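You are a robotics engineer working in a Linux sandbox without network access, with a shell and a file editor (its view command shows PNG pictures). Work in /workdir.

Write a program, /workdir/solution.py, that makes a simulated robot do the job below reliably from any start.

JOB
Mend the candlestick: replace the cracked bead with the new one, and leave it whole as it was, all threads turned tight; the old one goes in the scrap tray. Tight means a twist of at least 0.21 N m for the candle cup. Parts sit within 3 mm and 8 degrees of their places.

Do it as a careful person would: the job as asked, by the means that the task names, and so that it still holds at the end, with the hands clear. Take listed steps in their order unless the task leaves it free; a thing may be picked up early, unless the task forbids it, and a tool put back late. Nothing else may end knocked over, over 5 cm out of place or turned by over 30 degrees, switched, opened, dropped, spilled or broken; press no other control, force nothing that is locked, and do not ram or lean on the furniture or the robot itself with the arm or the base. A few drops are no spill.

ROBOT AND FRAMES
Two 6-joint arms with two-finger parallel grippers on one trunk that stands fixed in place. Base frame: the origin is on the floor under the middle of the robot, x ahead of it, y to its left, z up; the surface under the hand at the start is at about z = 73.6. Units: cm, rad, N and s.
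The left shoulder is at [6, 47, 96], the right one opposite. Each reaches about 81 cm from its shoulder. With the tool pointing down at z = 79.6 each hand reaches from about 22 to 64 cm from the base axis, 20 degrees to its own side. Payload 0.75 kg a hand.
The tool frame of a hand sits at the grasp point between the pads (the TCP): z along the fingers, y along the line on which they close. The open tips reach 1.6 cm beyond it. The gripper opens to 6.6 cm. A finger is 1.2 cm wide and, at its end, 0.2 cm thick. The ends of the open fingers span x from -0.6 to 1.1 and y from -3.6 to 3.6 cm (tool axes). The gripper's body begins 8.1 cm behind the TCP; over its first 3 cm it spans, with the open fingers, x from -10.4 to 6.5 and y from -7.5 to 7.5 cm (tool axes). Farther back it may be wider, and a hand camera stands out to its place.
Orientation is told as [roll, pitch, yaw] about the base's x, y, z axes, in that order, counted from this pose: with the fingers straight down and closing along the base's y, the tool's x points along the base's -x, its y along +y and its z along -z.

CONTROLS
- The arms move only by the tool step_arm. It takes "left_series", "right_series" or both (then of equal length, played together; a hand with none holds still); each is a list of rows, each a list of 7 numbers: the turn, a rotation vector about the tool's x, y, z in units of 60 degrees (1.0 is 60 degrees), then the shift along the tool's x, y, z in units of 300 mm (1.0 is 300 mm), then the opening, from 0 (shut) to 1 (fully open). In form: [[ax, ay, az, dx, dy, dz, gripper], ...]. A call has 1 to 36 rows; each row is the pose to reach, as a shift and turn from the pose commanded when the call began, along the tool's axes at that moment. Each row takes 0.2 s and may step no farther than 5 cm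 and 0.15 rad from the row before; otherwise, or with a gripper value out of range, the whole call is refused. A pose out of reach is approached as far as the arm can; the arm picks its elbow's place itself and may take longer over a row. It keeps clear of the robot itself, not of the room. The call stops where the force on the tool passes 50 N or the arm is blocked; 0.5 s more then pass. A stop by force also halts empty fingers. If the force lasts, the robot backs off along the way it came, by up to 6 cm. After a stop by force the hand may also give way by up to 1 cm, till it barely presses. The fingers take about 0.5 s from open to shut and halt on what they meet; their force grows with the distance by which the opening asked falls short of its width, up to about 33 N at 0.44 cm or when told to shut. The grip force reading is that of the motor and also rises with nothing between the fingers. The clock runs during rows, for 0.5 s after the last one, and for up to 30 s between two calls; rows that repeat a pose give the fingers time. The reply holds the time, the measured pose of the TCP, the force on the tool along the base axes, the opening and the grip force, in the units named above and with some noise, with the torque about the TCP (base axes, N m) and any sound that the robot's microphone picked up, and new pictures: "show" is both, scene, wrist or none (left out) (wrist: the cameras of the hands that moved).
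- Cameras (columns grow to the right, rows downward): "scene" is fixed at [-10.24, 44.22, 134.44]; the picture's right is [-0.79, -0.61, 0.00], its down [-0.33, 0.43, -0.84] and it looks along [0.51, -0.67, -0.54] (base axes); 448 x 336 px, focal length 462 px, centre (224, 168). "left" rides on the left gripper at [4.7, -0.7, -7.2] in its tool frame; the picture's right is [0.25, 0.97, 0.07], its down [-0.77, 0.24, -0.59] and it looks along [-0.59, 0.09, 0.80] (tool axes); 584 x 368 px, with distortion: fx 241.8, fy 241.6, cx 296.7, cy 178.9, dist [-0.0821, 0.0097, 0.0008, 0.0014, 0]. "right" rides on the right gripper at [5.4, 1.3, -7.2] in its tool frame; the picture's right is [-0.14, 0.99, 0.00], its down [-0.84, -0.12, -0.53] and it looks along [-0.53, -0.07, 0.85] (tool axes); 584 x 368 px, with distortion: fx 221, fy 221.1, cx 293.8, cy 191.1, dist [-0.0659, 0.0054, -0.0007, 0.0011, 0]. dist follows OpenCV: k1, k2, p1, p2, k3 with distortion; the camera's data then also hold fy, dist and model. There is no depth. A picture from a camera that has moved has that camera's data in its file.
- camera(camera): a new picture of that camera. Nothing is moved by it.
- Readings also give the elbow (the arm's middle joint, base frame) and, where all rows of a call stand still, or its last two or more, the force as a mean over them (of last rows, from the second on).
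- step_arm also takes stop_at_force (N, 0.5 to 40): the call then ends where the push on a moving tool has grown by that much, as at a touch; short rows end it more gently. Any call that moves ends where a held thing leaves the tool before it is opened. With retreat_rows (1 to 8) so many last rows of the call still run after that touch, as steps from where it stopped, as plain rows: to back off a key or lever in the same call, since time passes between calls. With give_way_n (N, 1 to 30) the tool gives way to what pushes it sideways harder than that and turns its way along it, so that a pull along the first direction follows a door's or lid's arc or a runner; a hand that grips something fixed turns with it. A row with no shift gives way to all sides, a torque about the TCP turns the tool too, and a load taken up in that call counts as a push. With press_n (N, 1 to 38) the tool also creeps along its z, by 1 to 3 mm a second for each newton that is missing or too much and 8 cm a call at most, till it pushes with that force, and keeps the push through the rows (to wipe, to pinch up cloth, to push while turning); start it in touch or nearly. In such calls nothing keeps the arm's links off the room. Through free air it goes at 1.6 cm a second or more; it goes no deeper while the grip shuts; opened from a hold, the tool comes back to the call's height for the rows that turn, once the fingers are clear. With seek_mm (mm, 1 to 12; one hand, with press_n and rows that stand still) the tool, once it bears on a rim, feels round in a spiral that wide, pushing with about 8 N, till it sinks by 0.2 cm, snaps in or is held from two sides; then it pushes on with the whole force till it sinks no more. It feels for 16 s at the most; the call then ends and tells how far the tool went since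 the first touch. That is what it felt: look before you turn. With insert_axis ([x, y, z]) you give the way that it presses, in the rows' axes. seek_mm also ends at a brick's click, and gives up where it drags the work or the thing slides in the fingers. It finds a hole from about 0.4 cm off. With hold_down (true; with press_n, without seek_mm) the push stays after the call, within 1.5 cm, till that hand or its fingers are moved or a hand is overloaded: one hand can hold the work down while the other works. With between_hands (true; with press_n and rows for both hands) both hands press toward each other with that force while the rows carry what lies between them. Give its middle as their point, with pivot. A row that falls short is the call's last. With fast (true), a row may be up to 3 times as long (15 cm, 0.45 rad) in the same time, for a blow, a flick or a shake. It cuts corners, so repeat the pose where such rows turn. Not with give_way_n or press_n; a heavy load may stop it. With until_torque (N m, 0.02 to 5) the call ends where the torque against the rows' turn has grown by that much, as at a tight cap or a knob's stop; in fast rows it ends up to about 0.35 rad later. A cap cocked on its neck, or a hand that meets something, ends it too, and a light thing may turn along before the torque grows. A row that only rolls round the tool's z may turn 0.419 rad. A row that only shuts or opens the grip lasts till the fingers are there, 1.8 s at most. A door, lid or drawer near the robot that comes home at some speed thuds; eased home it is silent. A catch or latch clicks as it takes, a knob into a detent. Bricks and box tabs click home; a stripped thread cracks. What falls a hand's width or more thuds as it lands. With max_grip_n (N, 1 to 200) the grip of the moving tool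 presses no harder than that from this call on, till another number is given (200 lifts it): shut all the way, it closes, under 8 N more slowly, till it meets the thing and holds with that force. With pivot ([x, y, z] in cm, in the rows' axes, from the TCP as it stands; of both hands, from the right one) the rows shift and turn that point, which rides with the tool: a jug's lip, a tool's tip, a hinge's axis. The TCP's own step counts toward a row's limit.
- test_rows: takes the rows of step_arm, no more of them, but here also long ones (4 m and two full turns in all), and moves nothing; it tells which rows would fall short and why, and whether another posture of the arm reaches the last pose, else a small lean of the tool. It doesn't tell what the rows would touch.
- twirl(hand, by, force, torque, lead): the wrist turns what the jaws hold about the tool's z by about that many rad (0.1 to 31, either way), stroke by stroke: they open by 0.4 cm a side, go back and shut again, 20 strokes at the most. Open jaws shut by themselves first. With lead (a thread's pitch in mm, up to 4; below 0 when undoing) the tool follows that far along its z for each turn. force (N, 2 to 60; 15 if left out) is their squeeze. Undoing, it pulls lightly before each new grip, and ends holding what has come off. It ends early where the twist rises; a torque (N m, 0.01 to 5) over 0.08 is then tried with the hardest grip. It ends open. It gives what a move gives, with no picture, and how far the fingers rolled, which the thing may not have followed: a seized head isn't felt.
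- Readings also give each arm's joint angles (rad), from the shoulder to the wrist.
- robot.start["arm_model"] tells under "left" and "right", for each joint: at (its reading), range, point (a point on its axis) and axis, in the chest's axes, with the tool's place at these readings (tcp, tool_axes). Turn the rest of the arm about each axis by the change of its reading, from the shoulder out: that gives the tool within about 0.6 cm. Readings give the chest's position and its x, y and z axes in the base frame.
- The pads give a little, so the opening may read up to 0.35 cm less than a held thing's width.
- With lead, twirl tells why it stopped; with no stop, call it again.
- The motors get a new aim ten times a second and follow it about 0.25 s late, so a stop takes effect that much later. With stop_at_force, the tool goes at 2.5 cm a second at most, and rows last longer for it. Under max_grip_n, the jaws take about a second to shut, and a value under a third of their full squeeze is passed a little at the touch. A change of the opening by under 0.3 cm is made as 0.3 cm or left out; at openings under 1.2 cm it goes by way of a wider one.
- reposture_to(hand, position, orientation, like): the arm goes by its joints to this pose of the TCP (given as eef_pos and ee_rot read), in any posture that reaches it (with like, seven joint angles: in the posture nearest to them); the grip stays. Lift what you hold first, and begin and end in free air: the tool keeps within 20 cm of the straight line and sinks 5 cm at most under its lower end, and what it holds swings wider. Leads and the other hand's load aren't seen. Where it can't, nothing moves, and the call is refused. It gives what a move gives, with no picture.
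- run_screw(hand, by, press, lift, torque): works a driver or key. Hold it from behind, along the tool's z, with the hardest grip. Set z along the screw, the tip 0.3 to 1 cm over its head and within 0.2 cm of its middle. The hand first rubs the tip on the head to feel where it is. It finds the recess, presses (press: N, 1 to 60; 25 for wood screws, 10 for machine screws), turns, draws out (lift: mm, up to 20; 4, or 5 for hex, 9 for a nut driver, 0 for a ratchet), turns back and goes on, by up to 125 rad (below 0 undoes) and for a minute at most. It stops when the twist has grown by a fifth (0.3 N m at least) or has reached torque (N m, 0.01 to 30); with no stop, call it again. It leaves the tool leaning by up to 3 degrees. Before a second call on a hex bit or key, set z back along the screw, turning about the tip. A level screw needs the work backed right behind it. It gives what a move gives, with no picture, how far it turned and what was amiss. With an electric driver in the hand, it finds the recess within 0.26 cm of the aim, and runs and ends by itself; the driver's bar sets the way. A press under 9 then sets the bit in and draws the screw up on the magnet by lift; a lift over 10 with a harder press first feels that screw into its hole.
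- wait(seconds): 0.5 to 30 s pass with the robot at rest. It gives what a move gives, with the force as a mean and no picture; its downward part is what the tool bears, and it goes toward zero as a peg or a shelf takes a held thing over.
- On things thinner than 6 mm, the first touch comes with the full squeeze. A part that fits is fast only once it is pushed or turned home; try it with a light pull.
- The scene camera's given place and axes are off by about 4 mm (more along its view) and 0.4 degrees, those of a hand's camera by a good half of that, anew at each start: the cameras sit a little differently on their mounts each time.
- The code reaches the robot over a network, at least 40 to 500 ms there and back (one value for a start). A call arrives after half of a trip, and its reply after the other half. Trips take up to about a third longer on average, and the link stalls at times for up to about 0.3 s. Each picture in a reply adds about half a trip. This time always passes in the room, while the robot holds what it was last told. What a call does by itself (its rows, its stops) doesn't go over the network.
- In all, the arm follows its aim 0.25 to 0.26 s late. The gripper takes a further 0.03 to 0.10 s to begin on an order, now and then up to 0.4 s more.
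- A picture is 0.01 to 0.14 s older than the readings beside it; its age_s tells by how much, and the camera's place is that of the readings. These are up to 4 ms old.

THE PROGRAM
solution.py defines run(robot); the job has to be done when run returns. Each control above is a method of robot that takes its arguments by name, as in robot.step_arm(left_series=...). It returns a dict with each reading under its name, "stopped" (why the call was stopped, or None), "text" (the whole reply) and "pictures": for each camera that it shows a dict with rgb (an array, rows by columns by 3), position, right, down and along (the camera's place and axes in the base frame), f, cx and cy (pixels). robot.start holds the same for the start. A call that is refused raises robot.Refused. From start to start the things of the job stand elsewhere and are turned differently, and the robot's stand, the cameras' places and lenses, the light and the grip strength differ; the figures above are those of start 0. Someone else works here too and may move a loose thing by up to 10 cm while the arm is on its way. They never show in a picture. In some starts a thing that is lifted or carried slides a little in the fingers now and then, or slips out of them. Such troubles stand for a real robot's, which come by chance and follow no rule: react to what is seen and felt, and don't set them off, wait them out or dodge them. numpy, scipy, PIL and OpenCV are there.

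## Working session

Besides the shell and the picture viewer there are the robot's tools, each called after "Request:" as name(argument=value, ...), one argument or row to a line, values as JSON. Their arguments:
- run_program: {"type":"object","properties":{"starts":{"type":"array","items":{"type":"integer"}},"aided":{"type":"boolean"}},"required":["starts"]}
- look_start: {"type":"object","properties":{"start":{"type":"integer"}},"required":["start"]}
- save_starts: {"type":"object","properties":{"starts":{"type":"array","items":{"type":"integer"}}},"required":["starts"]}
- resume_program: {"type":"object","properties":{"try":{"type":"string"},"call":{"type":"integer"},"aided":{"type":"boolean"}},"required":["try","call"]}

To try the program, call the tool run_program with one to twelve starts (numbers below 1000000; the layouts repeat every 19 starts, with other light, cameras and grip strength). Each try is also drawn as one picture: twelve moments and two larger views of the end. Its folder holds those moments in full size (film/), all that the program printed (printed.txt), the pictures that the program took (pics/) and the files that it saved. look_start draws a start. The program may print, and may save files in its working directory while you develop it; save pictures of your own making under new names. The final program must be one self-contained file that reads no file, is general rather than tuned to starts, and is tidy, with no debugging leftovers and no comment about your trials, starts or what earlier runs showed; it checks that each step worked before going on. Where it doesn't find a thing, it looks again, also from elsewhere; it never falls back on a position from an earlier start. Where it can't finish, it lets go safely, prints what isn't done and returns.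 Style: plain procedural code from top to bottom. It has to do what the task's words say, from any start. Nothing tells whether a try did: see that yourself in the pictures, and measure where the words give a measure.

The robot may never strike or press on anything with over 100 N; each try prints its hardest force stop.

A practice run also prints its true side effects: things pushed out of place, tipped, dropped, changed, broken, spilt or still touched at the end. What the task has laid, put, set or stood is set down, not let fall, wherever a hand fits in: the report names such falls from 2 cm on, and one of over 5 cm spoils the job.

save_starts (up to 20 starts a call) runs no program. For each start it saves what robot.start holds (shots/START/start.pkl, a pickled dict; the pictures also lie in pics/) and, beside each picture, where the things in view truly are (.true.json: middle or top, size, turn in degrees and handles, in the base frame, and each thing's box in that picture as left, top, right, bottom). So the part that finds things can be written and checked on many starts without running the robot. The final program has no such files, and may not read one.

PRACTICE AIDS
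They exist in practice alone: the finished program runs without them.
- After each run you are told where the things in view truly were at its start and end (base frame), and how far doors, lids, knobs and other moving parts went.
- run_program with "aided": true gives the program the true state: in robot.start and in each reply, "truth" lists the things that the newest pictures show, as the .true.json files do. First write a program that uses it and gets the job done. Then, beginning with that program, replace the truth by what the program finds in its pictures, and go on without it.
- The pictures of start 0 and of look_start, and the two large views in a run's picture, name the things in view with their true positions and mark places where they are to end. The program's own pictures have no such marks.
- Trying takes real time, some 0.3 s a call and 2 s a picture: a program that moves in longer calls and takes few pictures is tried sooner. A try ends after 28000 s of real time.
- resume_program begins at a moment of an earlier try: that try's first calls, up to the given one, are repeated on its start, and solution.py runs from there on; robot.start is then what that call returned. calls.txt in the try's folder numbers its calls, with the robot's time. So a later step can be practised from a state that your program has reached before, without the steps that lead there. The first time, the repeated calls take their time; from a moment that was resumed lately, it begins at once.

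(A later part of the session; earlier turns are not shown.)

View /workdir/tmp/z.png

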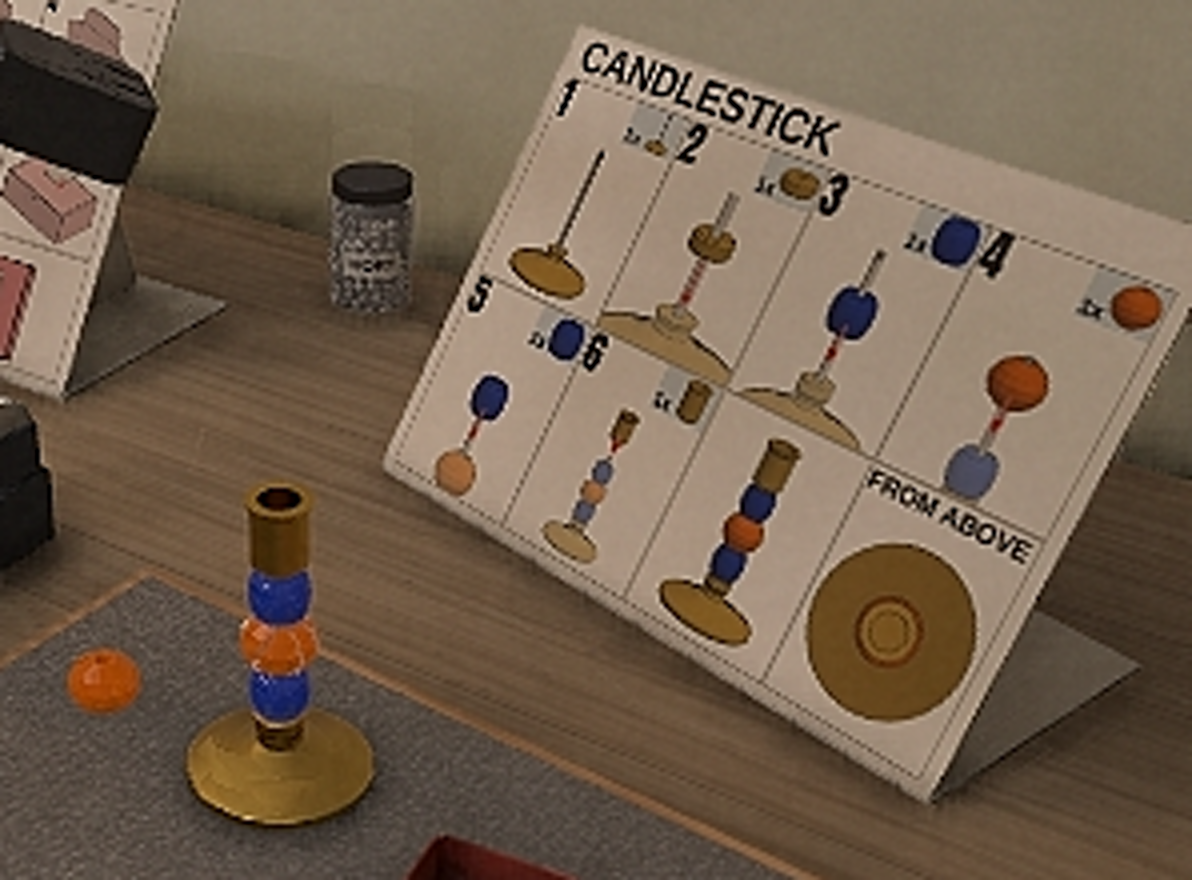

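View /workdir/tmp/m_left_0.png

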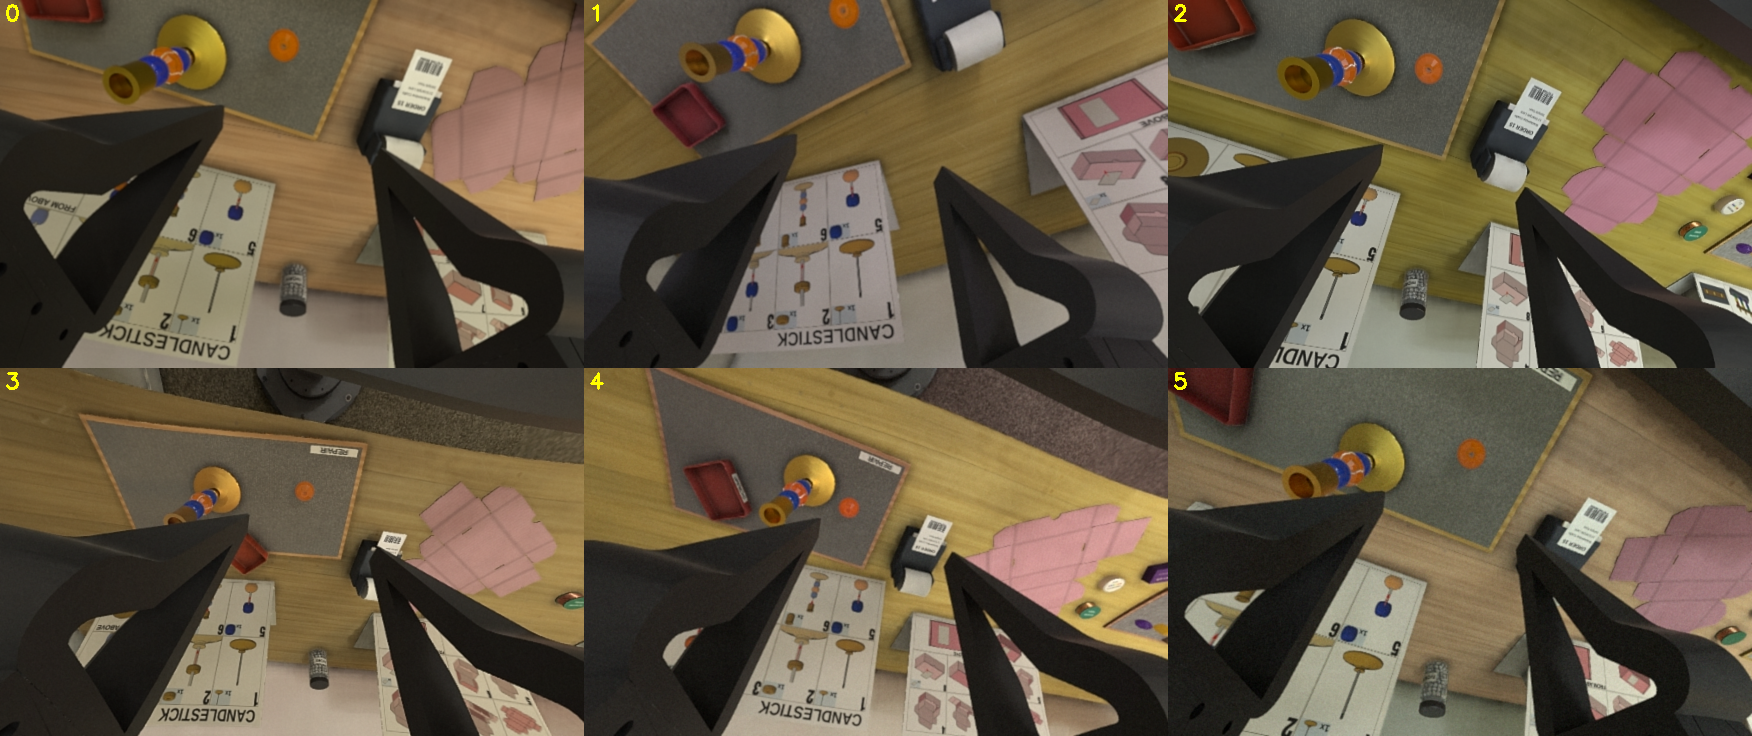

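```bash
cd /workdir; cat > tmp/pe.py <<'E'
import json,pickle,numpy as np,cv2
from scipy.spatial.transform import Rotation as Rot
np.set_printoptions(precision=2,suppress=True,linewidth=200)
R0=np.diag([-1.,1,-1])
for s in range(20):
    d=pickle.load(open(f'shots/{s}/start.pkl','rb'))
    for c in ['left','right']:
        p=d['pictures'][c]
        Rc=np.array([p['right'],p['down'],p['along']])
        K=np.array([[p['f'],0,p['cx']],[0,p.get('fy',p['f']),p['cy']],[0,0,1]])
        Rt=Rot.from_euler('xyz',d[c+'_ee_rot']).as_matrix()@R0
        ct=Rt.T@(p['position']-np.array(d[c+'_eef_pos']))
        out=f"{s} {c[0]} cam {ct} along {Rt.T@Rc[2]} right {Rt.T@Rc[0]} f {p['f']} {p.get('model')} {p['rgb'].shape[:2]} "
        for t in json.load(open(f'shots/{s}/pics/000_{c}.true.json'))['things']:
            if t['name'] in('new bead','cracked bead') and 'box' in t:
                X=Rc@(np.array(t['centre'])-p['position'])
                uv=cv2.projectPoints(X[None],np.zeros(3),np.zeros(3),K,np.array(p['dist']))[0].ravel()
                b=t['box']; out+=f" {t['name'][0]} {np.array([(b[0]+b[2])/2,(b[1]+b[3])/2])-uv}"
        print(out)
E
python3 tmp/pe.py
```

```text
0 l cam [ 4.7  -0.72 -6.98] along [-0.59  0.09  0.8 ] right [0.25 0.97 0.07] f 241.8 radial (368, 584)  n [-9.92 -4.81] c [-10.14  -7.06]
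0 r cam [ 5.24  1.2  -7.15] along [-0.53 -0.07  0.85] right [-0.14  0.99  0.  ] f 221.0 radial (368, 584)  n [ 0.32 27.17] c [ 1.24 19.85]
1 l cam [ 5.41 -1.44 -7.04] along [-0.6   0.17  0.78] right [ 0.25  0.97 -0.02] f 234.4 radial (368, 584)  n [13.51 21.48] c [20.51 14.38]
1 r cam [ 4.92  1.28 -7.13] along [-0.55 -0.21  0.81] right [-0.36  0.93 -0.01] f 222.2 radial (368, 584)  c [-13.22   7.2 ]
2 l cam [ 5.29 -1.45 -6.76] along [-0.55  0.15  0.82] right [0.3  0.95 0.03] f 222.5 radial (368, 584)  n [-8.58 -2.12] c [-9.54 -6.72]
2 r cam [ 5.26  0.95 -7.48] along [-0.61 -0.23  0.76] right [-0.33  0.94  0.02] f 232.5 radial (368, 584) 
3 l cam [ 5.11 -1.76 -7.26] along [-0.52  0.11  0.85] right [0.25 0.97 0.02] f 195.6 radial (368, 584)  n [ 2.13 -4.34] c [ 2.74 -0.03]
3 r cam [ 4.37  1.33 -6.95] along [-0.56 -0.15  0.82] right [-0.19  0.98  0.05] f 197.2 radial (368, 584)  c [-26.62  23.35]
4 l cam [ 5.25 -1.8  -6.78] along [-0.52  0.12  0.84] right [0.26 0.97 0.02] f 204.8 radial (368, 584)  n [ 3.49 -2.56] c [ 5.36 -5.91]
4 r cam [ 4.64  0.8  -7.18] along [-0.62 -0.14  0.77] right [-0.2   0.98  0.02] f 190.2 radial (368, 584)  n [-6.22  3.8 ]
5 l cam [ 4.59 -1.   -6.82] along [-0.6   0.17  0.78] right [0.3  0.95 0.02] f 213.5 radial (368, 584)  n [-0.66 29.47] c [4.24 8.2 ]
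5 r cam [ 5.23  1.65 -7.25] along [-0.61 -0.22  0.76] right [-0.23  0.97  0.09] f 230.0 radial (368, 584)  c [ 13.51 -20.42]
6 l cam [ 5.2  -1.61 -7.16] along [-0.58  0.18  0.8 ] right [0.33 0.94 0.02] f 211.9 radial (368, 584)  n [-12.02   5.27]
6 r cam [ 5.12  0.79 -6.9 ] along [-0.6  -0.17  0.78] right [-0.21  0.98  0.05] f 232.9 radial (368, 584)  n [-0.31 -3.11] c [-7.79  2.15]
7 l cam [ 5.36 -1.08 -6.74] along [-0.65  0.11  0.75] right [0.22 0.97 0.05] f 210.7 radial (368, 584)  n [ -6.72 -10.72] c [-8.13 -1.89]
7 r cam [ 4.66  1.34 -6.95] along [-0.64 -0.16  0.75] right [-0.3   0.95 -0.06] f 313.8 radial (368, 584)  n [24.72 21.77] c [20.46  9.1 ]
8 l cam [ 4.34 -1.45 -6.79] along [-0.59  0.12  0.8 ] right [0.24 0.97 0.03] f 205.4 radial (368, 584)  n [-1.39 -6.36]
8 r cam [ 5.13  1.51 -7.3 ] along [-0.5  -0.2   0.84] right [-0.28  0.96  0.06] f 222.4 radial (368, 584)  n [ 1.63 -7.46] c [ 2.34 -7.71]
9 l cam [ 5.16 -1.89 -6.69] along [-0.54  0.08  0.84] right [0.18 0.98 0.02] f 207.8 radial (368, 584)  n [-0.95 -9.75] c [ 7.53 -6.56]
9 r cam [ 4.43  1.44 -7.05] along [-0.53 -0.1   0.84] right [-0.22  0.98 -0.02] f 213.2 radial (368, 584)  n [ 7.28 -7.69]
10 l cam [ 4.91 -1.57 -6.8 ] along [-0.59  0.11  0.8 ] right [0.2  0.98 0.01] f 193.8 radial (368, 584)  n [ -1.53 -12.18] c [-5.31 -5.62]
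10 r cam [ 5.05  1.33 -7.3 ] along [-0.56 -0.19  0.81] right [-0.31  0.95  0.01] f 203.3 radial (368, 584)  n [-12.05  11.73] c [-5.46  1.3 ]
11 l cam [ 4.5  -1.62 -6.72] along [-0.64  0.14  0.76] right [0.28 0.96 0.05] f 197.6 radial (368, 584)  n [-15.52  -9.25] c [-27.22  -8.68]
11 r cam [ 4.48  1.61 -6.84] along [-0.54 -0.08  0.84] right [-0.22  0.97 -0.05] f 232.7 radial (368, 584)  n [-29.92  16.56] c [-22.9   10.87]
12 l cam [ 4.55 -0.86 -6.8 ] along [-0.62  0.19  0.76] right [ 0.29  0.96 -0.01] f 193.7 radial (368, 584)  n [4.06 3.3 ] c [ 7.73 -1.01]
12 r cam [ 5.19  0.85 -7.33] along [-0.61 -0.2   0.77] right [-0.32  0.95 -0.01] f 195.0 radial (368, 584)  n [12.66  6.9 ] c [14.73 -8.89]
13 l cam [ 4.82 -1.89 -7.12] along [-0.64  0.12  0.76] right [0.26 0.96 0.07] f 225.9 radial (368, 584)  n [3.22 2.52] c [ 2.9  -2.74]
13 r cam [ 4.64  0.59 -6.94] along [-0.55 -0.14  0.82] right [-0.27  0.96 -0.01] f 236.0 radial (368, 584)  c [ 8.49 10.87]
14 l cam [ 4.59 -1.02 -6.9 ] along [-0.62  0.12  0.78] right [ 0.15  0.99 -0.03] f 210.6 radial (368, 584)  n [6.38 0.71] c [8.7  2.71]
14 r cam [ 5.27  0.76 -7.01] along [-0.62 -0.21  0.76] right [-0.34  0.94 -0.02] f 253.6 radial (368, 584)  n [ 1.98 -2.35] c [ 2.03 -7.2 ]
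15 l cam [ 4.63 -1.05 -6.77] along [-0.6   0.19  0.78] right [0.3  0.95 0.  ] f 221.4 radial (368, 584)  n [ 0.13 -5.87] c [-2.29 -3.99]
15 r cam [ 5.16  1.94 -7.27] along [-0.59 -0.11  0.8 ] right [-0.22  0.97 -0.03] f 188.1 radial (368, 584)  n [-14.92  -7.22] c [-13.54   2.87]
16 l cam [ 5.11 -1.76 -6.9 ] along [-0.59  0.23  0.78] right [ 0.31  0.95 -0.05] f 222.1 radial (368, 584)  n [ 3.84 -2.57] c [ 4.1  -2.98]
16 r cam [ 4.99  1.26 -7.23] along [-0.57 -0.13  0.81] right [-0.27  0.96 -0.03] f 215.9 radial (368, 584)  n [11.34 -2.3 ] c [10.54 -2.05]
17 l cam [ 5.33 -1.28 -7.05] along [-0.58  0.15  0.8 ] right [ 0.22  0.98 -0.03] f 217.7 radial (368, 584)  n [15.97  0.93] c [20.96 -2.65]
17 r cam [ 4.56  1.25 -7.17] along [-0.54 -0.1   0.84] right [-0.24  0.97 -0.04] f 248.2 radial (368, 584)  n [9.23 9.29] c [7.27 6.19]
18 l cam [ 5.17 -1.23 -7.2 ] along [-0.55  0.2   0.81] right [ 0.28  0.96 -0.05] f 214.8 radial (368, 584)  n [2.04 1.22] c [ 4.61 -3.1 ]
18 r cam [ 5.42  1.21 -7.4 ] along [-0.63 -0.17  0.76] right [-0.33  0.94 -0.06] f 207.4 radial (368, 584) 
19 l cam [ 4.99 -1.84 -6.75] along [-0.62  0.21  0.75] right [0.35 0.94 0.03] f 246.5 radial (368, 584)  n [-8.89 -8.87] c [-14.87 -13.7 ]
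19 r cam [ 4.71  1.66 -6.89] along [-0.52 -0.15  0.84] right [-0.18  0.98  0.06] f 218.0 radial (368, 584)  n [-5.32 34.42] c [ 0.   22.63]
```

```bash
cd /workdir; cat > solution.py <<'E'
import numpy as np, pickle, os, time
from scipy.spatial.transform import Rotation as Rot
np.set_printoptions(precision=2,suppress=True,linewidth=200)
R0=np.diag([-1.,1,-1])
LOG=[]
def pose(r,h): return np.array(r[h+'_eef_pos']), Rot.from_euler('xyz',r[h+'_ee_rot']).as_matrix()@R0
def E(r,p,y): return Rot.from_euler('xyz',[r,p,y],degrees=True).as_matrix()@R0
def run(robot):
    print(os.getcwd(), os.listdir('.'), [a for a in dir(robot) if not a.startswith('_')])
    cmd={h:pose(robot.start,h) for h in('left','right')}
    LOG.append(robot.start)
    def go(h,p,R,g=1,show='wrist',v=3.0,**k):
        p0,Ra=cmd[h]; p=np.array(p,float)
        d=Ra.T@(p-p0); w=Rot.from_matrix(Ra.T@R).as_rotvec()
        n=int(max(1,np.ceil(np.linalg.norm(d)/v),np.ceil(np.linalg.norm(w)/0.14)))
        rows=[[*(w*i/n/np.radians(60)),*(d*i/n/30),g] for i in range(1,n+1)]
        rows=[[float(x) for x in r] for r in rows]
        if show: k['show']=show
        t=time.time()
        r=robot.step_arm(**{h+'_series':rows},**k)
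        cmd[h]=(p,R)
        pm,Rm=pose(r,h)
        print(len(LOG),h,'t',r['clock'],'cmd',p,'err',pm-p,np.degrees(Rot.from_matrix(Rm@R.T).as_rotvec()),'F',r[h+'_contact_force'],r['stopped'],'q',r[h+'_joint angles'],'%.1f'%(time.time()-t))
        r['hand']=h; r['cmd']=(p,R)
        LOG.append(r)
        return r
    T={t['name']:t for t in robot.start['truth']}
    print(robot.start['truth'][:2])
    c=np.array(T['candlestick foot']['centre']); nb=np.array(T['new bead']['centre'])
    go('left',[35,25,100],E(0,0,-30))
    h='right'
    r=go(h,[c[0]-4,c[1]-6,102],E(0,15,50))
    print(r['text']); print(r.keys())
    go(h,[c[0],c[1],100],E(0,0,50))
    go(h,[c[0],c[1],96],E(0,0,50))
    go(h,[c[0],c[1],96],E(0,0,0))
    go(h,[c[0],c[1],96],E(0,0,-50))
    go(h,[c[0],c[1],96],E(0,0,100))
    go(h,[c[0],c[1],96],E(0,0,150))
    go(h,[c[0],c[1],96],E(0,0,50))
    for ax in range(3):
        for s in [.1,.2,.3,.4,.6,.8,1.2,1.0,.8,.6,.4,.2,0,-.4,-.8,0]:
            p=np.array([c[0],c[1],96]); p[ax]+=s
            go(h,p,E(0,0,50),show=None)
    go(h,[c[0],c[1],96],E(0,0,50),g=0.5)
    go(h,[c[0],c[1],96],E(0,0,50),g=0.0)
    go(h,[c[0]-6,c[1]-10,96],E(0,0,50))
    go(h,[c[0]-6,c[1]-10,86],E(0,0,50))
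    go(h,[c[0]-6,c[1]-10,86],E(0,-30,50))
    go(h,[c[0]-6,c[1]-10,84],E(0,-60,50),show='both')
    h='left'
    go(h,[nb[0],nb[1]+2,98],E(0,0,-60))
    go(h,[nb[0],nb[1]+2,86],E(0,0,-60))
    go(h,[nb[0],nb[1]+1,85],E(0,0,-20))
    go(h,[nb[0],nb[1]+1,81],E(0,0,0),show='both')
    pickle.dump(LOG,open('log.pkl','wb'))
E
```

```text
(no output)
```

Request:
run_program(
  starts=[0],
  aided=true,
)

```text
start 0: the program ran to its end; ended at 75 s after 67 calls; force stops 0; side effects: none; picture: runs/002_start0/film.png
truly, at the start (base frame, cm): candlestick foot middle [38.2, -2.8, 81.2], turned -94.0 degrees; brass spacer middle [38.2, -2.8, 77.9], turned -94.0 degrees; large blue bead middle [38.2, -2.8, 79.7], turned -94.0 degrees; new bead middle [33.7, 9.5, 76.0], turned -90.0 degrees; large blue bead middle [38.2, -2.8, 85.6], turned -94.0 degrees; candle cup middle [38.2, -2.8, 88.9], turned -94.0 degrees; cracked bead middle [38.2, -2.8, 82.6], turned -94.0 degrees; scrap tray top [33.2, -20.6, 74.9], turned 98.0 degrees; scrap tray middle [33.2, -20.6, 75.8], turned 98.0 degrees; label middle [32.6, 27.7, 78.7], turned -85.0 degrees; label feeder middle [38.7, 28.2, 78.6], turned -85.0 degrees; repair board middle [33.0, -4.7, 74.0], turned -93.0 degrees; candlestick leaflet middle [67.0, -7.4, 86.9], turned -91.0 degrees; mailer right lid wing middle [29.4, 40.8, 73.7], turned to 0.0 degrees (shut 90.0, open 0.0); mailer tuck flap middle [41.6, 41.0, 73.7], turned to -0.0 degrees (shut 90.0, open 0.0)
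truly, at the end (base frame, cm): candlestick foot middle [38.2, -2.8, 81.2], turned -94.0 degrees; brass spacer middle [38.2, -2.8, 77.9], turned -94.0 degrees; large blue bead middle [38.2, -2.8, 79.7], turned -94.0 degrees; new bead middle [33.7, 9.5, 76.0], turned -90.0 degrees; large blue bead middle [38.2, -2.8, 85.6], turned -94.0 degrees; candle cup middle [38.2, -2.8, 88.9], turned -94.0 degrees; cracked bead middle [38.2, -2.8, 82.6], turned -94.0 degrees; scrap tray top [33.2, -20.6, 74.9], turned 98.0 degrees; scrap tray middle [33.2, -20.6, 75.8], turned 98.0 degrees; repair board middle [33.0, -4.7, 74.0], turned -93.0 degrees; label middle [32.6, 27.7, 78.7], turned -85.0 degrees; label feeder middle [38.7, 28.2, 78.6], turned -85.0 degrees; mailer right lid wing middle [29.4, 40.8, 73.7], turned to 0.0 degrees (shut 90.0, open 0.0); mailer tuck flap middle [41.6, 41.0, 73.7], turned to -0.0 degrees (shut 90.0, open 0.0); candlestick leaflet middle [67.0, -7.4, 86.9], turned -91.0 degrees; mailer lid middle [37.1, 46.8, 73.7], turned to -0.0 degrees (shut 90.0, open 0.0)
truly, parts that move: mailer right lid wing turns from 90 (shut) to 0 (open) degrees: 0 at the start, 0 to 0 on the way, 0 at the end; mailer tuck flap turns from 90 (shut) to 0 (open) degrees: -0 at the start, -0 to -0 on the way, -0 at the end; mailer lid turns from 90 (shut) to 0 (open) degrees: -0 at the start, -0 to -0 on the way, -0 at the end; mailer back wall turns from 90 (shut) to 0 (open) degrees: -0 at the start, -0 to -0 on the way, -0 at the end; mailer right back ear turns from 90 (shut) to 0 (open) degrees: 0 at the start, 0 to 0 on the way, 0 at the end; mailer right inner wall turns from 90 (shut) to 0 (open) degrees: -0 at the start, -0 to -0 on the way, -0 at the end
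2] [-0.54  0.08  0.02] F [3.6, 4.4, 1.9] None q [0.941, 0.761, 0.0, 0.733, -0.005, 1.658, 0.066] 0.4
53 right t 57.0 cmd [38.2 -2.8 96.2] err [ 0.15 -0.06 -0.26] [-0.54  0.08  0.02] F [1.7, 1.8, 1.6] None q [0.941, 0.761, 0.0, 0.735, -0.005, 1.656, 0.066] 0.3
54 right t 57.8 cmd [38.2 -2.8 96. ] err [ 0.14 -0.1  -0.66] [-0.87  0.21 -0.04] F [4.1, 4.3, 1.7] None q [0.941, 0.761, 0.0, 0.752, -0.005, 1.642, 0.066] 0.3
55 right t 58.6 cmd [38.2 -2.8 95.6] err [ 0.14 -0.12 -0.65] [-0.96  0.28 -0.03] F [3.9, 5.1, 2.0] None q [0.941, 0.763, 0.0, 0.764, -0.005, 1.632, 0.066] 0.3
56 right t 59.4 cmd [38.2 -2.8 95.2] err [ 0.16 -0.06 -0.45] [-0.78  0.13  0.02] F [2.4, 2.8, 0.9] None q [0.941, 0.763, 0.0, 0.77, -0.005, 1.623, 0.066] 0.3
57 right t 60.3 cmd [38.2 -2.8 96. ] err [ 0.04 -0.21 -1.05] [-1.18  0.47  0.02] F [-1.8, -4.8, -1.8] None q [0.941, 0.761, 0.0, 0.764, -0.005, 1.637, 0.066] 0.4
58 right t 61.3 cmd [38.2 -2.8 96. ] err [ 0.06 -0.21 -0.8 ] [-1.09  0.39  0.02] F [-1.6, -4.3, -2.4] None q [0.941, 0.761, 0.0, 0.757, -0.005, 1.644, 0.066] 0.8
59 right t 62.4 cmd [38.2 -2.8 96. ] err [ 0.06 -0.21 -0.79] [-1.09  0.39  0.02] F [-2.6, -3.7, -2.3] None q [0.941, 0.761, 0.0, 0.756, -0.005, 1.644, 0.066] 0.8
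60 right t 63.9 cmd [ 32.2 -12.8  96. ] err [ 0.18  0.37 -0.87] [-1.09  0.39  0.02] F [2.7, 4.1, -0.2] None q [0.922, 0.312, 0.0, 1.517, -0.005, 1.333, 0.049] 0.9
61 right t 65.3 cmd [ 32.2 -12.8  86. ] err [0.06 0.03 0.66] [ 0.47 -0.69  0.13] F [0.5, 1.5, 0.8] None q [0.918, 0.387, 0.0, 1.703, -0.005, 1.038, 0.047] 0.9
62 right t 66.8 cmd [ 32.2 -12.8  86. ] err [ 0.16 -0.19 -0.72] [-1.3   0.64 -0.18] F [2.8, 3.3, -2.0] None q [0.927, 0.216, 0.0, 2.14, -0.11, 0.29, 0.152] 0.9
63 right t 68.2 cmd [ 32.2 -12.8  84. ] err [ 0.29 -0.28  0.85] [-17.94  14.83  -0.31] F [2.9, 3.5, -2.8] None q [0.923, 0.211, 0.0, 2.244, -0.639, 0.059, 0.679] 0.9
64 left t 70.1 cmd [33.7 11.5 98. ] err [-0.11  0.26  0.24] [-0.15 -0.09  0.47] F [-2.9, 5.4, -2.3] None q [0.906, 0.318, 0.0, 1.401, 0.0, 1.419, -0.133] 1.1
65 left t 71.5 cmd [33.7 11.5 86. ] err [ 0.35 -0.34  0.78] [-0.83 -0.62  0.41] F [0.8, -0.7, 1.6] None q [0.906, 0.452, 0.0, 1.59, 0.0, 1.084, -0.134] 0.9
66 left t 73.2 cmd [33.7 10.5 85. ] err [-0.07  0.22  0.27] [ 0.11 -0.04 -0.17] F [-1.8, 3.6, 1.2] None q [0.92, 0.489, 0.0, 1.585, -0.002, 1.07, 0.569] 0.9
67 left t 74.5 cmd [33.7 10.5 81. ] err [ 0.27 -0.36  0.88] [-0.69 -0.69 -0.  ] F [1.0, -1.0, 1.6] None q [0.922, 0.557, 0.0, 1.597, -0.002, 0.974, 0.922] 0.9
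```

```bash
cd /workdir; ls runs/002_start0 runs/002_start0/pics; cut -c1-210 runs/002_start0/printed.txt | head -80
```

```text
runs/002_start0:
calls.txt
film
film.png
log.pkl
pics
printed.txt
solution.py

runs/002_start0/pics:
000_left.json
000_left.png
000_right.json
000_right.png
000_scene.json
000_scene.png
001_left.json
001_left.png
002_right.json
002_right.png
003_right.json
003_right.png
004_right.json
004_right.png
006_right.json
006_right.png
007_right.json
007_right.png
008_right.json
008_right.png
010_right.json
010_right.png
011_right.json
011_right.png
068_right.json
068_right.png
069_right.json
069_right.png
070_right.json
070_right.png
071_right.json
071_right.png
073_right.json
073_right.png
074_right.json
074_right.png
074_scene.json
074_scene.png
075_left.json
075_left.png
076_left.json
076_left.png
077_left.json
077_left.png
079_left.json
079_left.png
079_scene.json
079_scene.png
/workdir/runs/002_start0 ['.link', 'solution.py', 'printed.txt', 'pics'] ['Refused', 'start']
[{'name': 'candlestick foot', 'centre': [38.2, -2.8, 81.2], 'size': [9.8, 9.8, 13.5], 'yaw': -94.0, 'tilt': 0, 'foot_top_z': [74.4, 88.0]}, {'name': 'brass spacer', 'centre': [38.2, -2.8, 77.9], 'size': [2.5, 2
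1 left t 1.6 cmd [ 35.  25. 100.] err [ 0.39  0.04 -0.48] [0.34 0.6  0.44] F [4.6, -3.4, 0.8] None q [0.641, 0.054, 0.0, 1.723, 0.002, 1.377, 0.122] 1.1
2 right t 3.7 cmd [ 34.2  -8.8 102. ] err [0.13 0.   0.18] [ 0.02 -0.31 -0.67] F [-4.6, -6.4, -4.2] None q [0.927, 0.663, 0.0, 0.723, 0.016, 2.014, 0.07] 1.2
clock: 3.7
left_eef_pos: [35.37, 25.08, 99.51]
left_ee_rot: [0.0, 0.013, -0.52]
left_contact_force: [5.3, -3.1, 1.0]
left_torque: [0.02, 0.0, 0.0]
left_width: 6.59
left_finger_force: 0.1
left_joint angles: [0.641, 0.052, 0.0, 1.724, 0.002, 1.377, 0.117]
left_elbow: [12.0, 42.5, 125.6]
right_eef_pos: [34.33, -8.8, 102.18]
right_ee_rot: [-0.004, 0.258, 0.86]
right_contact_force: [-4.6, -6.4, -4.2]
right_torque: [0.03, -0.01, 0.0]
right_width: 6.59
right_finger_force: 0.0
right_joint angles: [0.927, 0.663, 0.0, 0.723, 0.016, 2.014, 0.07]
right_elbow: [19.91, -28.51, 116.01]
right joints allow a turn about the tool's z of: [2.967, -2.967]
chest position: [-0.0, 0.01, 95.99]
chest axes: [[1.0, 0.0, 0.0], [0.0, 1.0, 0.0], [0.0, 0.0, 1.0]]
dict_keys(['stopped', 'text', 'clock', 'left_eef_pos', 'left_ee_rot', 'left_contact_force', 'left_torque', 'left_width', 'left_finger_force', 'left_joint angles', 'left_elbow', 'right_eef_pos', 'right_ee_rot', 
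3 right t 5.0 cmd [ 38.2  -2.8 100. ] err [-0.19 -0.16  0.37] [-0.47  0.24 -0.21] F [-4.3, -6.5, -1.4] None q [0.942, 0.796, 0.0, 0.517, 0.0, 1.838, 0.072] 0.8
4 right t 6.1 cmd [38.2 -2.8 96. ] err [ 0.15  0.25 -1.62] [-1.73  1.23 -0.21] F [6.3, 8.3, 1.2] None q [0.942, 0.806, 0.0, 0.702, 0.0, 1.67, 0.072] 0.8
5 right t 8.3 cmd [38.2 -2.8 96. ] err [ 0.02  0.06 -1.43] [-1.38  0.91  0.41] F [-0.4, 0.1, -2.0] None q [0.942, 0.782, 0.0, 0.74, -0.002, 1.649, 0.934] 1.3
6 right t 10.4 cmd [38.2 -2.8 96. ] err [ 0.    0.06 -1.53] [-1.51  0.97  0.83] F [0.0, -0.5, -2.4] None q [0.942, 0.782, 0.0, 0.742, -0.002, 1.648, 1.801] 1.2
7 right t 14.9 cmd [38.2 -2.8 96. ] err [ 0.05  0.01 -1.43] [-1.54  0.84 -0.43] F [-1.6, -2.7, -2.3] None q [0.942, 0.782, 0.0, 0.74, -0.005, 1.651, -0.798] 2.1
8 right t 17.0 cmd [38.2 -2.8 96. ] err [ 0.08  0.03 -1.62] [-1.44  0.71 -0.29] F [5.5, 8.7, 0.3] None q [0.942, 0.782, 0.0, 0.747, -0.005, 1.641, -1.672] 1.2
9 right t 20.3 cmd [38.2 -2.8 96. ] err [ 0.11  0.05 -0.84] [-1.09  0.39  0.48] F [-2.8, -4.4, -2.3] None q [0.942, 0.775, 0.0, 0.733, -0.005, 1.653, 0.059] 1.6
10 right t 21.2 cmd [38.3 -2.8 96. ] err [ 0.02  0.06 -0.73] [-1.    0.32  0.08] F [-2.6, -4.1, -1.7] None q [0.942, 0.775, 0.0, 0.73, -0.005, 1.656, 0.066] 0.4
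11 right t 22.0 cmd [38.4 -2.8 96. ] err [-0.08  0.07 -0.73] [-1.    0.32  0.08] F [0.2, 0.9, -1.1] None q [0.942, 0.775, 0.0, 0.73, -0.005, 1.656, 0.066] 0.3
12 right t 22.9 cmd [38.5 -2.8 96. ] err [-0.13  0.11 -0.54] [-0.87  0.21  0.08] F [-4.5, -4.2, -2.2] None q [0.942, 0.775, 0.0, 0.724, -0.005, 1.656, 0.066] 0.3
13 right t 23.7 cmd [38.6 -2.8 96. ] err [-0.23  0.11 -0.54] [-0.87  0.21  0.08] F [-1.0, -1.0, -0.2] None q [0.942, 0.775, 0.0, 0.724, -0.005, 1.656, 0.066] 0.3
14 right t 24.5 cmd [38.8 -2.8 96. ] err [-0.25  0.13 -0.14] [-0.4  -0.04  0.02] F [-2.9, -3.1, -1.2] None q [0.939, 0.773, 0.0, 0.712, -0.005, 1.663, 0.065] 0.3
15 right t 25.3 cmd [39.  -2.8 96. ] err [-0.21  0.12  0.17] [-0.13 -0.34  0.02] F [-4.9, -6.6, -2.3] None q [0.935, 0.777, 0.0, 0.698, -0.005, 1.669, 0.061] 0.3
16 right t 26.3 cmd [39.4 -2.8 96. ] err [-0.16  0.09  0.2 ] [-0.13 -0.34  0.02] F [-5.0, -6.4, -2.3] None q [0.929, 0.792, 0.0, 0.665, -0.005, 1.682, 0.054] 0.5
17 right t 27.1 cmd [39.2 -2.8 96. ] err [0.09 0.11 0.23] [-0.22 -0.26  0.02] F [2.4, 3.2, 1.7] None q [0.929, 0.799, 0.0, 0.653, -0.005, 1.689, 0.054] 0.3
18 right t 27.9 cmd [39.  -2.8 96. ] err [ 0.21  0.01 -0.43] [-0.62  0.15 -0.04] F [3.8, 4.6, 1.7] None q [0.929, 0.801, 0.0, 0.672, -0.005, 1.681, 0.054] 0.3
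19 right t 28.8 cmd [38.8 -2.8 96. ] err [ 0.27 -0.01 -0.89] [-1.09  0.39  0.02] F [4.6, 5.7, 1.7] None q [0.93, 0.801, 0.0, 0.686, -0.005, 1.674, 0.056] 0.4
20 right t 29.6 cmd [38.6 -2.8 96. ] err [ 0.24 -0.06 -1.52] [-1.57  0.8   0.03] F [5.6, 7.7, 1.5] None q [0.934, 0.803, 0.0, 0.705, -0.005, 1.665, 0.059] 0.3
21 right t 30.4 cmd [38.4 -2.8 96. ] err [ 0.18 -0.01 -1.7 ] [-1.71  0.91  0.03] F [6.0, 7.3, 0.8] None q [0.937, 0.798, 0.0, 0.723, -0.005, 1.656, 0.063] 0.4
22 right t 31.3 cmd [38.2 -2.8 96. ] err [ 0.23  0.01 -1.68] [-1.71  0.91  0.03] F [6.3, 7.5, 1.0] None q [0.939, 0.792, 0.0, 0.73, -0.005, 1.655, 0.065] 0.4
23 right t 32.1 cmd [37.8 -2.8 96. ] err [ 0.28 -0.04 -1.64] [-1.71  0.91  0.03] F [6.1, 7.5, 1.0] None q [0.944, 0.778, 0.0, 0.756, -0.005, 1.642, 0.07] 0.3
24 right t 32.9 cmd [37.4 -2.8 96. ] err [ 0.26 -0.1  -1.65] [-1.78  0.82  0.03] F [6.8, 7.9, 1.4] None q [0.949, 0.761, 0.0, 0.787, -0.005, 1.628, 0.077] 0.4
25 right t 33.7 cmd [38.2 -2.8 96. ] err [-0.08 -0.04 -0.61] [-0.87  0.21  0.02] F [-2.9, -5.0, -2.8] None q [0.944, 0.756, 0.0, 0.761, -0.005, 1.639, 0.07] 0.3
26 right t 34.6 cmd [38.2 -2.7 96. ] err [ 0.06 -0.01  0.18] [-0.18 -0.22 -0.04] F [-4.5, -6.8, -2.0] None q [0.942, 0.756, 0.0, 0.737, -0.005, 1.651, 0.07] 0.3
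27 right t 35.4 cmd [38.2 -2.6 96. ] err [ 0.11 -0.05  0.16] [-0.18 -0.22 -0.04] F [-5.7, -6.9, -2.8] None q [0.942, 0.759, 0.0, 0.73, -0.005, 1.655, 0.07] 0.3
28 right t 36.2 cmd [38.2 -2.5 96. ] err [ 0.14 -0.11  0.15] [-0.1  -0.29 -0.04] F [-4.8, -5.8, -2.3] None q [0.942, 0.761, 0.0, 0.726, -0.005, 1.655, 0.07] 0.3
29 right t 37.0 cmd [38.2 -2.4 96. ] err [ 0.18 -0.16  0.19] [-0.1  -0.29 -0.04] F [-5.7, -7.1, -2.8] None q [0.942, 0.766, 0.0, 0.714, -0.005, 1.66, 0.07] 0.4
30 right t 37.9 cmd [38.2 -2.2 96. ] err [ 0.19 -0.13  0.25] [-0.1  -0.29 -0.04] F [-5.0, -7.0, -2.4] None q [0.944, 0.78, 0.0, 0.689, -0.005, 1.674, 0.072] 0.4
31 right t 38.7 cmd [38.2 -2.  96. ] err [ 0.19 -0.11  0.27] [-0.1  -0.29 -0.04] F [-5.6, -7.3, -2.7] None q [0.948, 0.792, 0.0, 0.663, -0.005, 1.686, 0.073] 0.3
32 right t 39.5 cmd [38.2 -1.6 96. ] err [ 0.23 -0.1   0.26] [-0.1  -0.29 -0.04] F [-5.5, -7.1, -2.3] None q [0.951, 0.819, 0.0, 0.616, -0.005, 1.709, 0.077] 0.4
33 right t 40.3 cmd [38.2 -1.8 96. ] err [ 0.15 -0.01 -0.32] [-0.78  0.13  0.02] F [3.5, 4.5, 2.0] None q [0.951, 0.824, 0.0, 0.627, -0.005, 1.705, 0.077] 0.4
34 right t 41.2 cmd [38.2 -2.  96. ] err [ 0.01 -0.03 -1.58] [-1.82  0.86  0.03] F [5.5, 8.3, 1.6] None q [0.951, 0.826, 0.0, 0.663, -0.005, 1.686, 0.077] 0.4
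35 right t 42.1 cmd [38.2 -2.2 96. ] err [ 0.09  0.11 -1.61] [-1.82  0.86  0.03] F [5.8, 8.0, 1.4] None q [0.949, 0.826, 0.0, 0.665, -0.005, 1.684, 0.075] 0.4
36 right t 42.9 cmd [38.2 -2.4 96. ] err [-0.04  0.07 -1.63] [-1.82  0.86  0.03] F [5.4, 8.1, 1.4] None q [0.949, 0.808, 0.0, 0.7, -0.005, 1.669, 0.075] 0.4
37 right t 43.7 cmd [38.2 -2.6 96. ] err [-0.03  0.09 -1.6 ] [-1.82  0.86  0.03] F [4.4, 6.8, 2.0] None q [0.948, 0.798, 0.0, 0.717, -0.005, 1.662, 0.073] 0.3
38 right t 44.6 cmd [38.2 -2.8 96. ] err [ 0.    0.14 -1.61] [-1.79  0.98  0.03] F [5.9, 9.1, 1.3] None q [0.944, 0.791, 0.0, 0.73, -0.005, 1.656, 0.072] 0.3
39 right t 45.4 cmd [38.2 -3.2 96. ] err [ 0.07  0.27 -1.6 ] [-1.71  0.91  0.03] F [6.0, 7.8, 1.6] None q [0.941, 0.778, 0.0, 0.754, -0.005, 1.644, 0.066] 0.3
40 right t 46.2 cmd [38.2 -3.6 96. ] err [ 0.05  0.26 -1.65] [-1.71  0.91  0.03] F [5.0, 8.5, 0.8] None q [0.937, 0.759, 0.0, 0.789, -0.005, 1.628, 0.063] 0.3
41 right t 47.0 cmd [38.2 -2.8 96. ] err [ 0.24 -0.07  0.04] [-0.27 -0.15 -0.04] F [-4.6, -7.9, -2.1] None q [0.939, 0.757, 0.0, 0.738, -0.005, 1.651, 0.065] 0.3
42 right t 47.9 cmd [38.2 -2.8 96.1] err [ 0.25 -0.07  0.05] [-0.27 -0.15 -0.04] F [-4.4, -7.6, -2.4] None q [0.939, 0.757, 0.0, 0.735, -0.005, 1.655, 0.065] 0.3
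43 right t 48.7 cmd [38.2 -2.8 96.2] err [0.26 0.   0.21] [-0.18 -0.22 -0.04] F [-4.4, -7.6, -2.5] None q [0.939, 0.759, 0.0, 0.721, -0.005, 1.662, 0.065] 0.4
44 right t 49.5 cmd [38.2 -2.8 96.3] err [ 0.25 -0.01  0.11] [-0.18 -0.22 -0.04] F [-3.5, -5.5, -0.7] None q [0.939, 0.759, 0.0, 0.721, -0.005, 1.663, 0.065] 0.3
45 right t 50.3 cmd [38.2 -2.8 96.4] err [ 0.25 -0.06  0.17] [-0.18 -0.22 -0.04] F [-4.9, -6.4, -1.6] None q [0.939, 0.757, 0.0, 0.717, -0.005, 1.667, 0.065] 0.3
46 right t 51.2 cmd [38.2 -2.8 96.6] err [ 0.24 -0.05  0.14] [-0.18 -0.22 -0.04] F [-4.4, -6.7, -2.5] None q [0.939, 0.757, 0.0, 0.712, -0.005, 1.672, 0.065] 0.3
47 right t 52.0 cmd [38.2 -2.8 96.8] err [ 0.22 -0.07  0.19] [-0.1  -0.29  0.02] F [-4.9, -7.0, -2.4] None q [0.939, 0.757, 0.0, 0.705, -0.005, 1.679, 0.065] 0.3
48 right t 52.8 cmd [38.2 -2.8 97.2] err [ 0.16 -0.14 -0.02] [-0.32 -0.11  0.02] F [-5.1, -7.3, -1.9] None q [0.939, 0.757, 0.0, 0.696, -0.005, 1.691, 0.065] 0.3
49 right t 53.6 cmd [38.2 -2.8 97. ] err [ 0.18 -0.11  0.2 ] [-0.27 -0.15  0.02] F [1.0, 1.0, 1.6] None q [0.939, 0.759, 0.0, 0.695, -0.005, 1.691, 0.065] 0.3
50 right t 54.5 cmd [38.2 -2.8 96.8] err [ 0.24 -0.04  0.33] [-0.1  -0.29  0.02] F [1.2, 1.7, 2.2] None q [0.939, 0.759, 0.0, 0.698, -0.005, 1.684, 0.065] 0.4
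51 right t 55.3 cmd [38.2 -2.8 96.6] err [ 0.21 -0.01 -0.06] [-0.27 -0.15  0.02] F [1.1, 1.9, 2.7] None q [0.939, 0.759, 0.0, 0.716, -0.005, 1.67, 0.066] 0.4
52 right t 56.1 cmd [38.2 -2.8 96.4] err [ 0.15 -0.08 -0.42] [-0.54  0.08  0.02] F [3.6, 4.4, 1.9] None q [0.941, 0.761, 0.0, 0.733, -0.005, 1.658, 0.066] 0.4
53 right t 57.0 cmd [38.2 -2.8 96.2] err [ 0.15 -0.06 -0.26] [-0.54  0.08  0.02] F [1.7, 1.8, 1.6] None q [0.941, 0.761, 0.0, 0.735, -0.005, 1.656, 0.066] 0.3
54 right t 57.8 cmd [38.2 -2.8 96. ] err [ 0.14 -0.1  -0.66] [-0.87  0.21 -0.04] F [4.1, 4.3, 1.7] None q [0.941, 0.761, 0.0, 0.752, -0.005, 1.642, 0.066] 0.3
55 right t 58.6 cmd [38.2 -2.8 95.6] err [ 0.14 -0.12 -0.65] [-0.96  0.28 -0.03] F [3.9, 5.1, 2.0] None q [0.941, 0.763, 0.0, 0.764, -0.005, 1.632, 0.066] 0.3
56 right t 59.4 cmd [38.2 -2.8 95.2] err [ 0.16 -0.06 -0.45] [-0.78  0.13  0.02] F [2.4, 2.8, 0.9] None q [0.941, 0.763, 0.0, 0.77, -0.005, 1.623, 0.066] 0.3
57 right t 60.3 cmd [38.2 -2.8 96. ] err [ 0.04 -0.21 -1.05] [-1.18  0.47  0.02] F [-1.8, -4.8, -1.8] None q [0.941, 0.761, 0.0, 0.764, -0.005, 1.637, 0.066] 0.4
```

View /workdir/runs/002_start0/film.png

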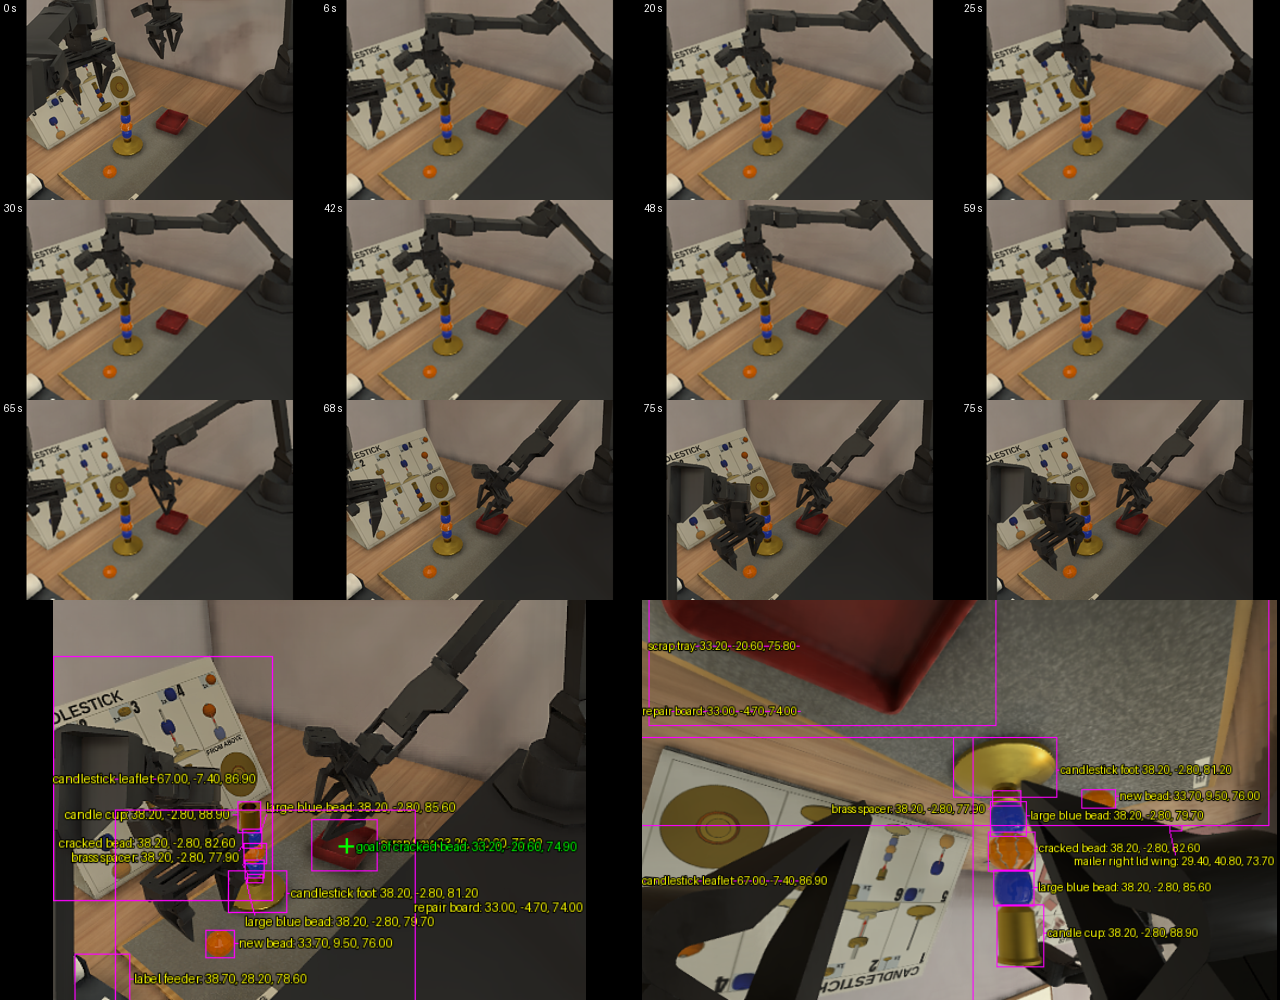

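```bash
cd /workdir; cat > mont.py <<'E'
import sys,cv2,numpy as np
def mont(ims,out,cols=3,labels=None):
    h=max(i.shape[0] for i in ims); w=max(i.shape[1] for i in ims)
    rows=(len(ims)+cols-1)//cols
    M=np.zeros((rows*h,cols*w,3),np.uint8)
    for k,i in enumerate(ims):
        i=np.ascontiguousarray(i)
        if labels: cv2.putText(i,str(labels[k]),(4,16),0,0.5,(0,255,255),1)
        M[k//cols*h:k//cols*h+i.shape[0],k%cols*w:k%cols*w+i.shape[1]]=i
    cv2.imwrite(out,M)
if __name__=='__main__':
    fs=sys.argv[2:]
    mont([cv2.imread(f) for f in fs],'/workdir/tmp/m.png',int(sys.argv[1]),[f.split('/')[-1][:-4] for f in fs])
E
python3 mont.py 3 runs/002_start0/pics/{002_right,004_right,069_right,071_right,076_left,079_left}.png
```

```text
(no output)
```

View /workdir/tmp/m.png

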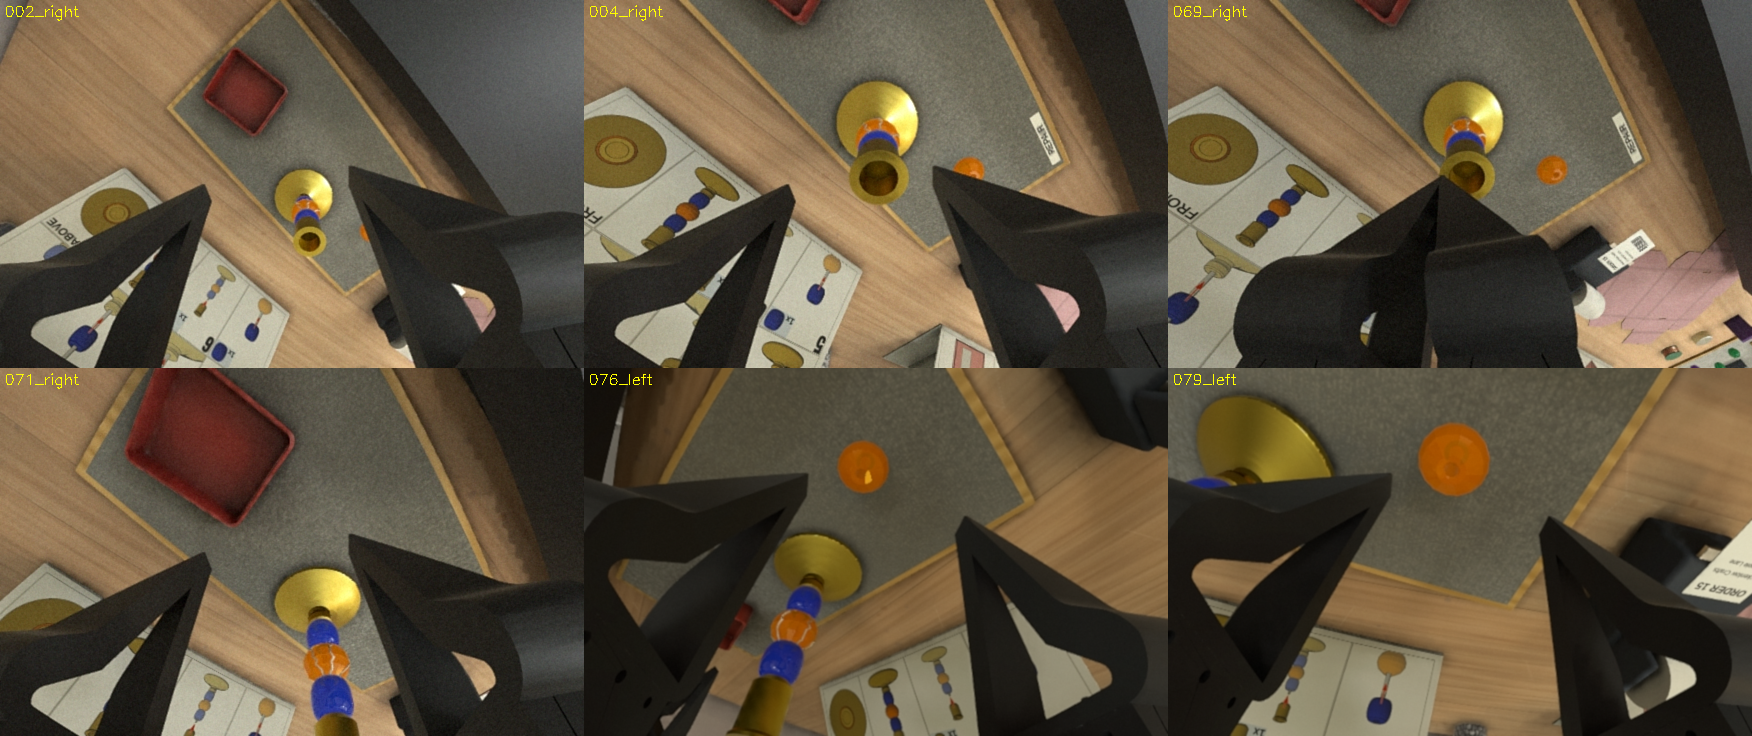

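```bash
cd /workdir; cat > tmp/z.py <<'E'
import numpy as np,cv2
P='runs/002_start0/pics/'
a=cv2.imread(P+'079_left.png')[45:140,240:335]
a=cv2.resize(a,None,fx=7,fy=7,interpolation=cv2.INTER_CUBIC)
g=a[:,:,1].astype(float); a=np.clip((a.astype(float)-[0,60,110])*3,0,255).astype(np.uint8)
b=cv2.imread(P+'074_right.png')[120:342,275:395][::-1,::-1]
b=cv2.resize(b,None,fx=3,fy=3,interpolation=cv2.INTER_CUBIC)[:665]
c=cv2.imread(P+'076_left.png')[146:368,130:290][::-1,::-1]
c=cv2.resize(c,None,fx=3,fy=3,interpolation=cv2.INTER_CUBIC)[:665]
cv2.imwrite('tmp/z.png',np.hstack([a,b,c]))
E
python3 tmp/z.py
```

```text
(no output)
```

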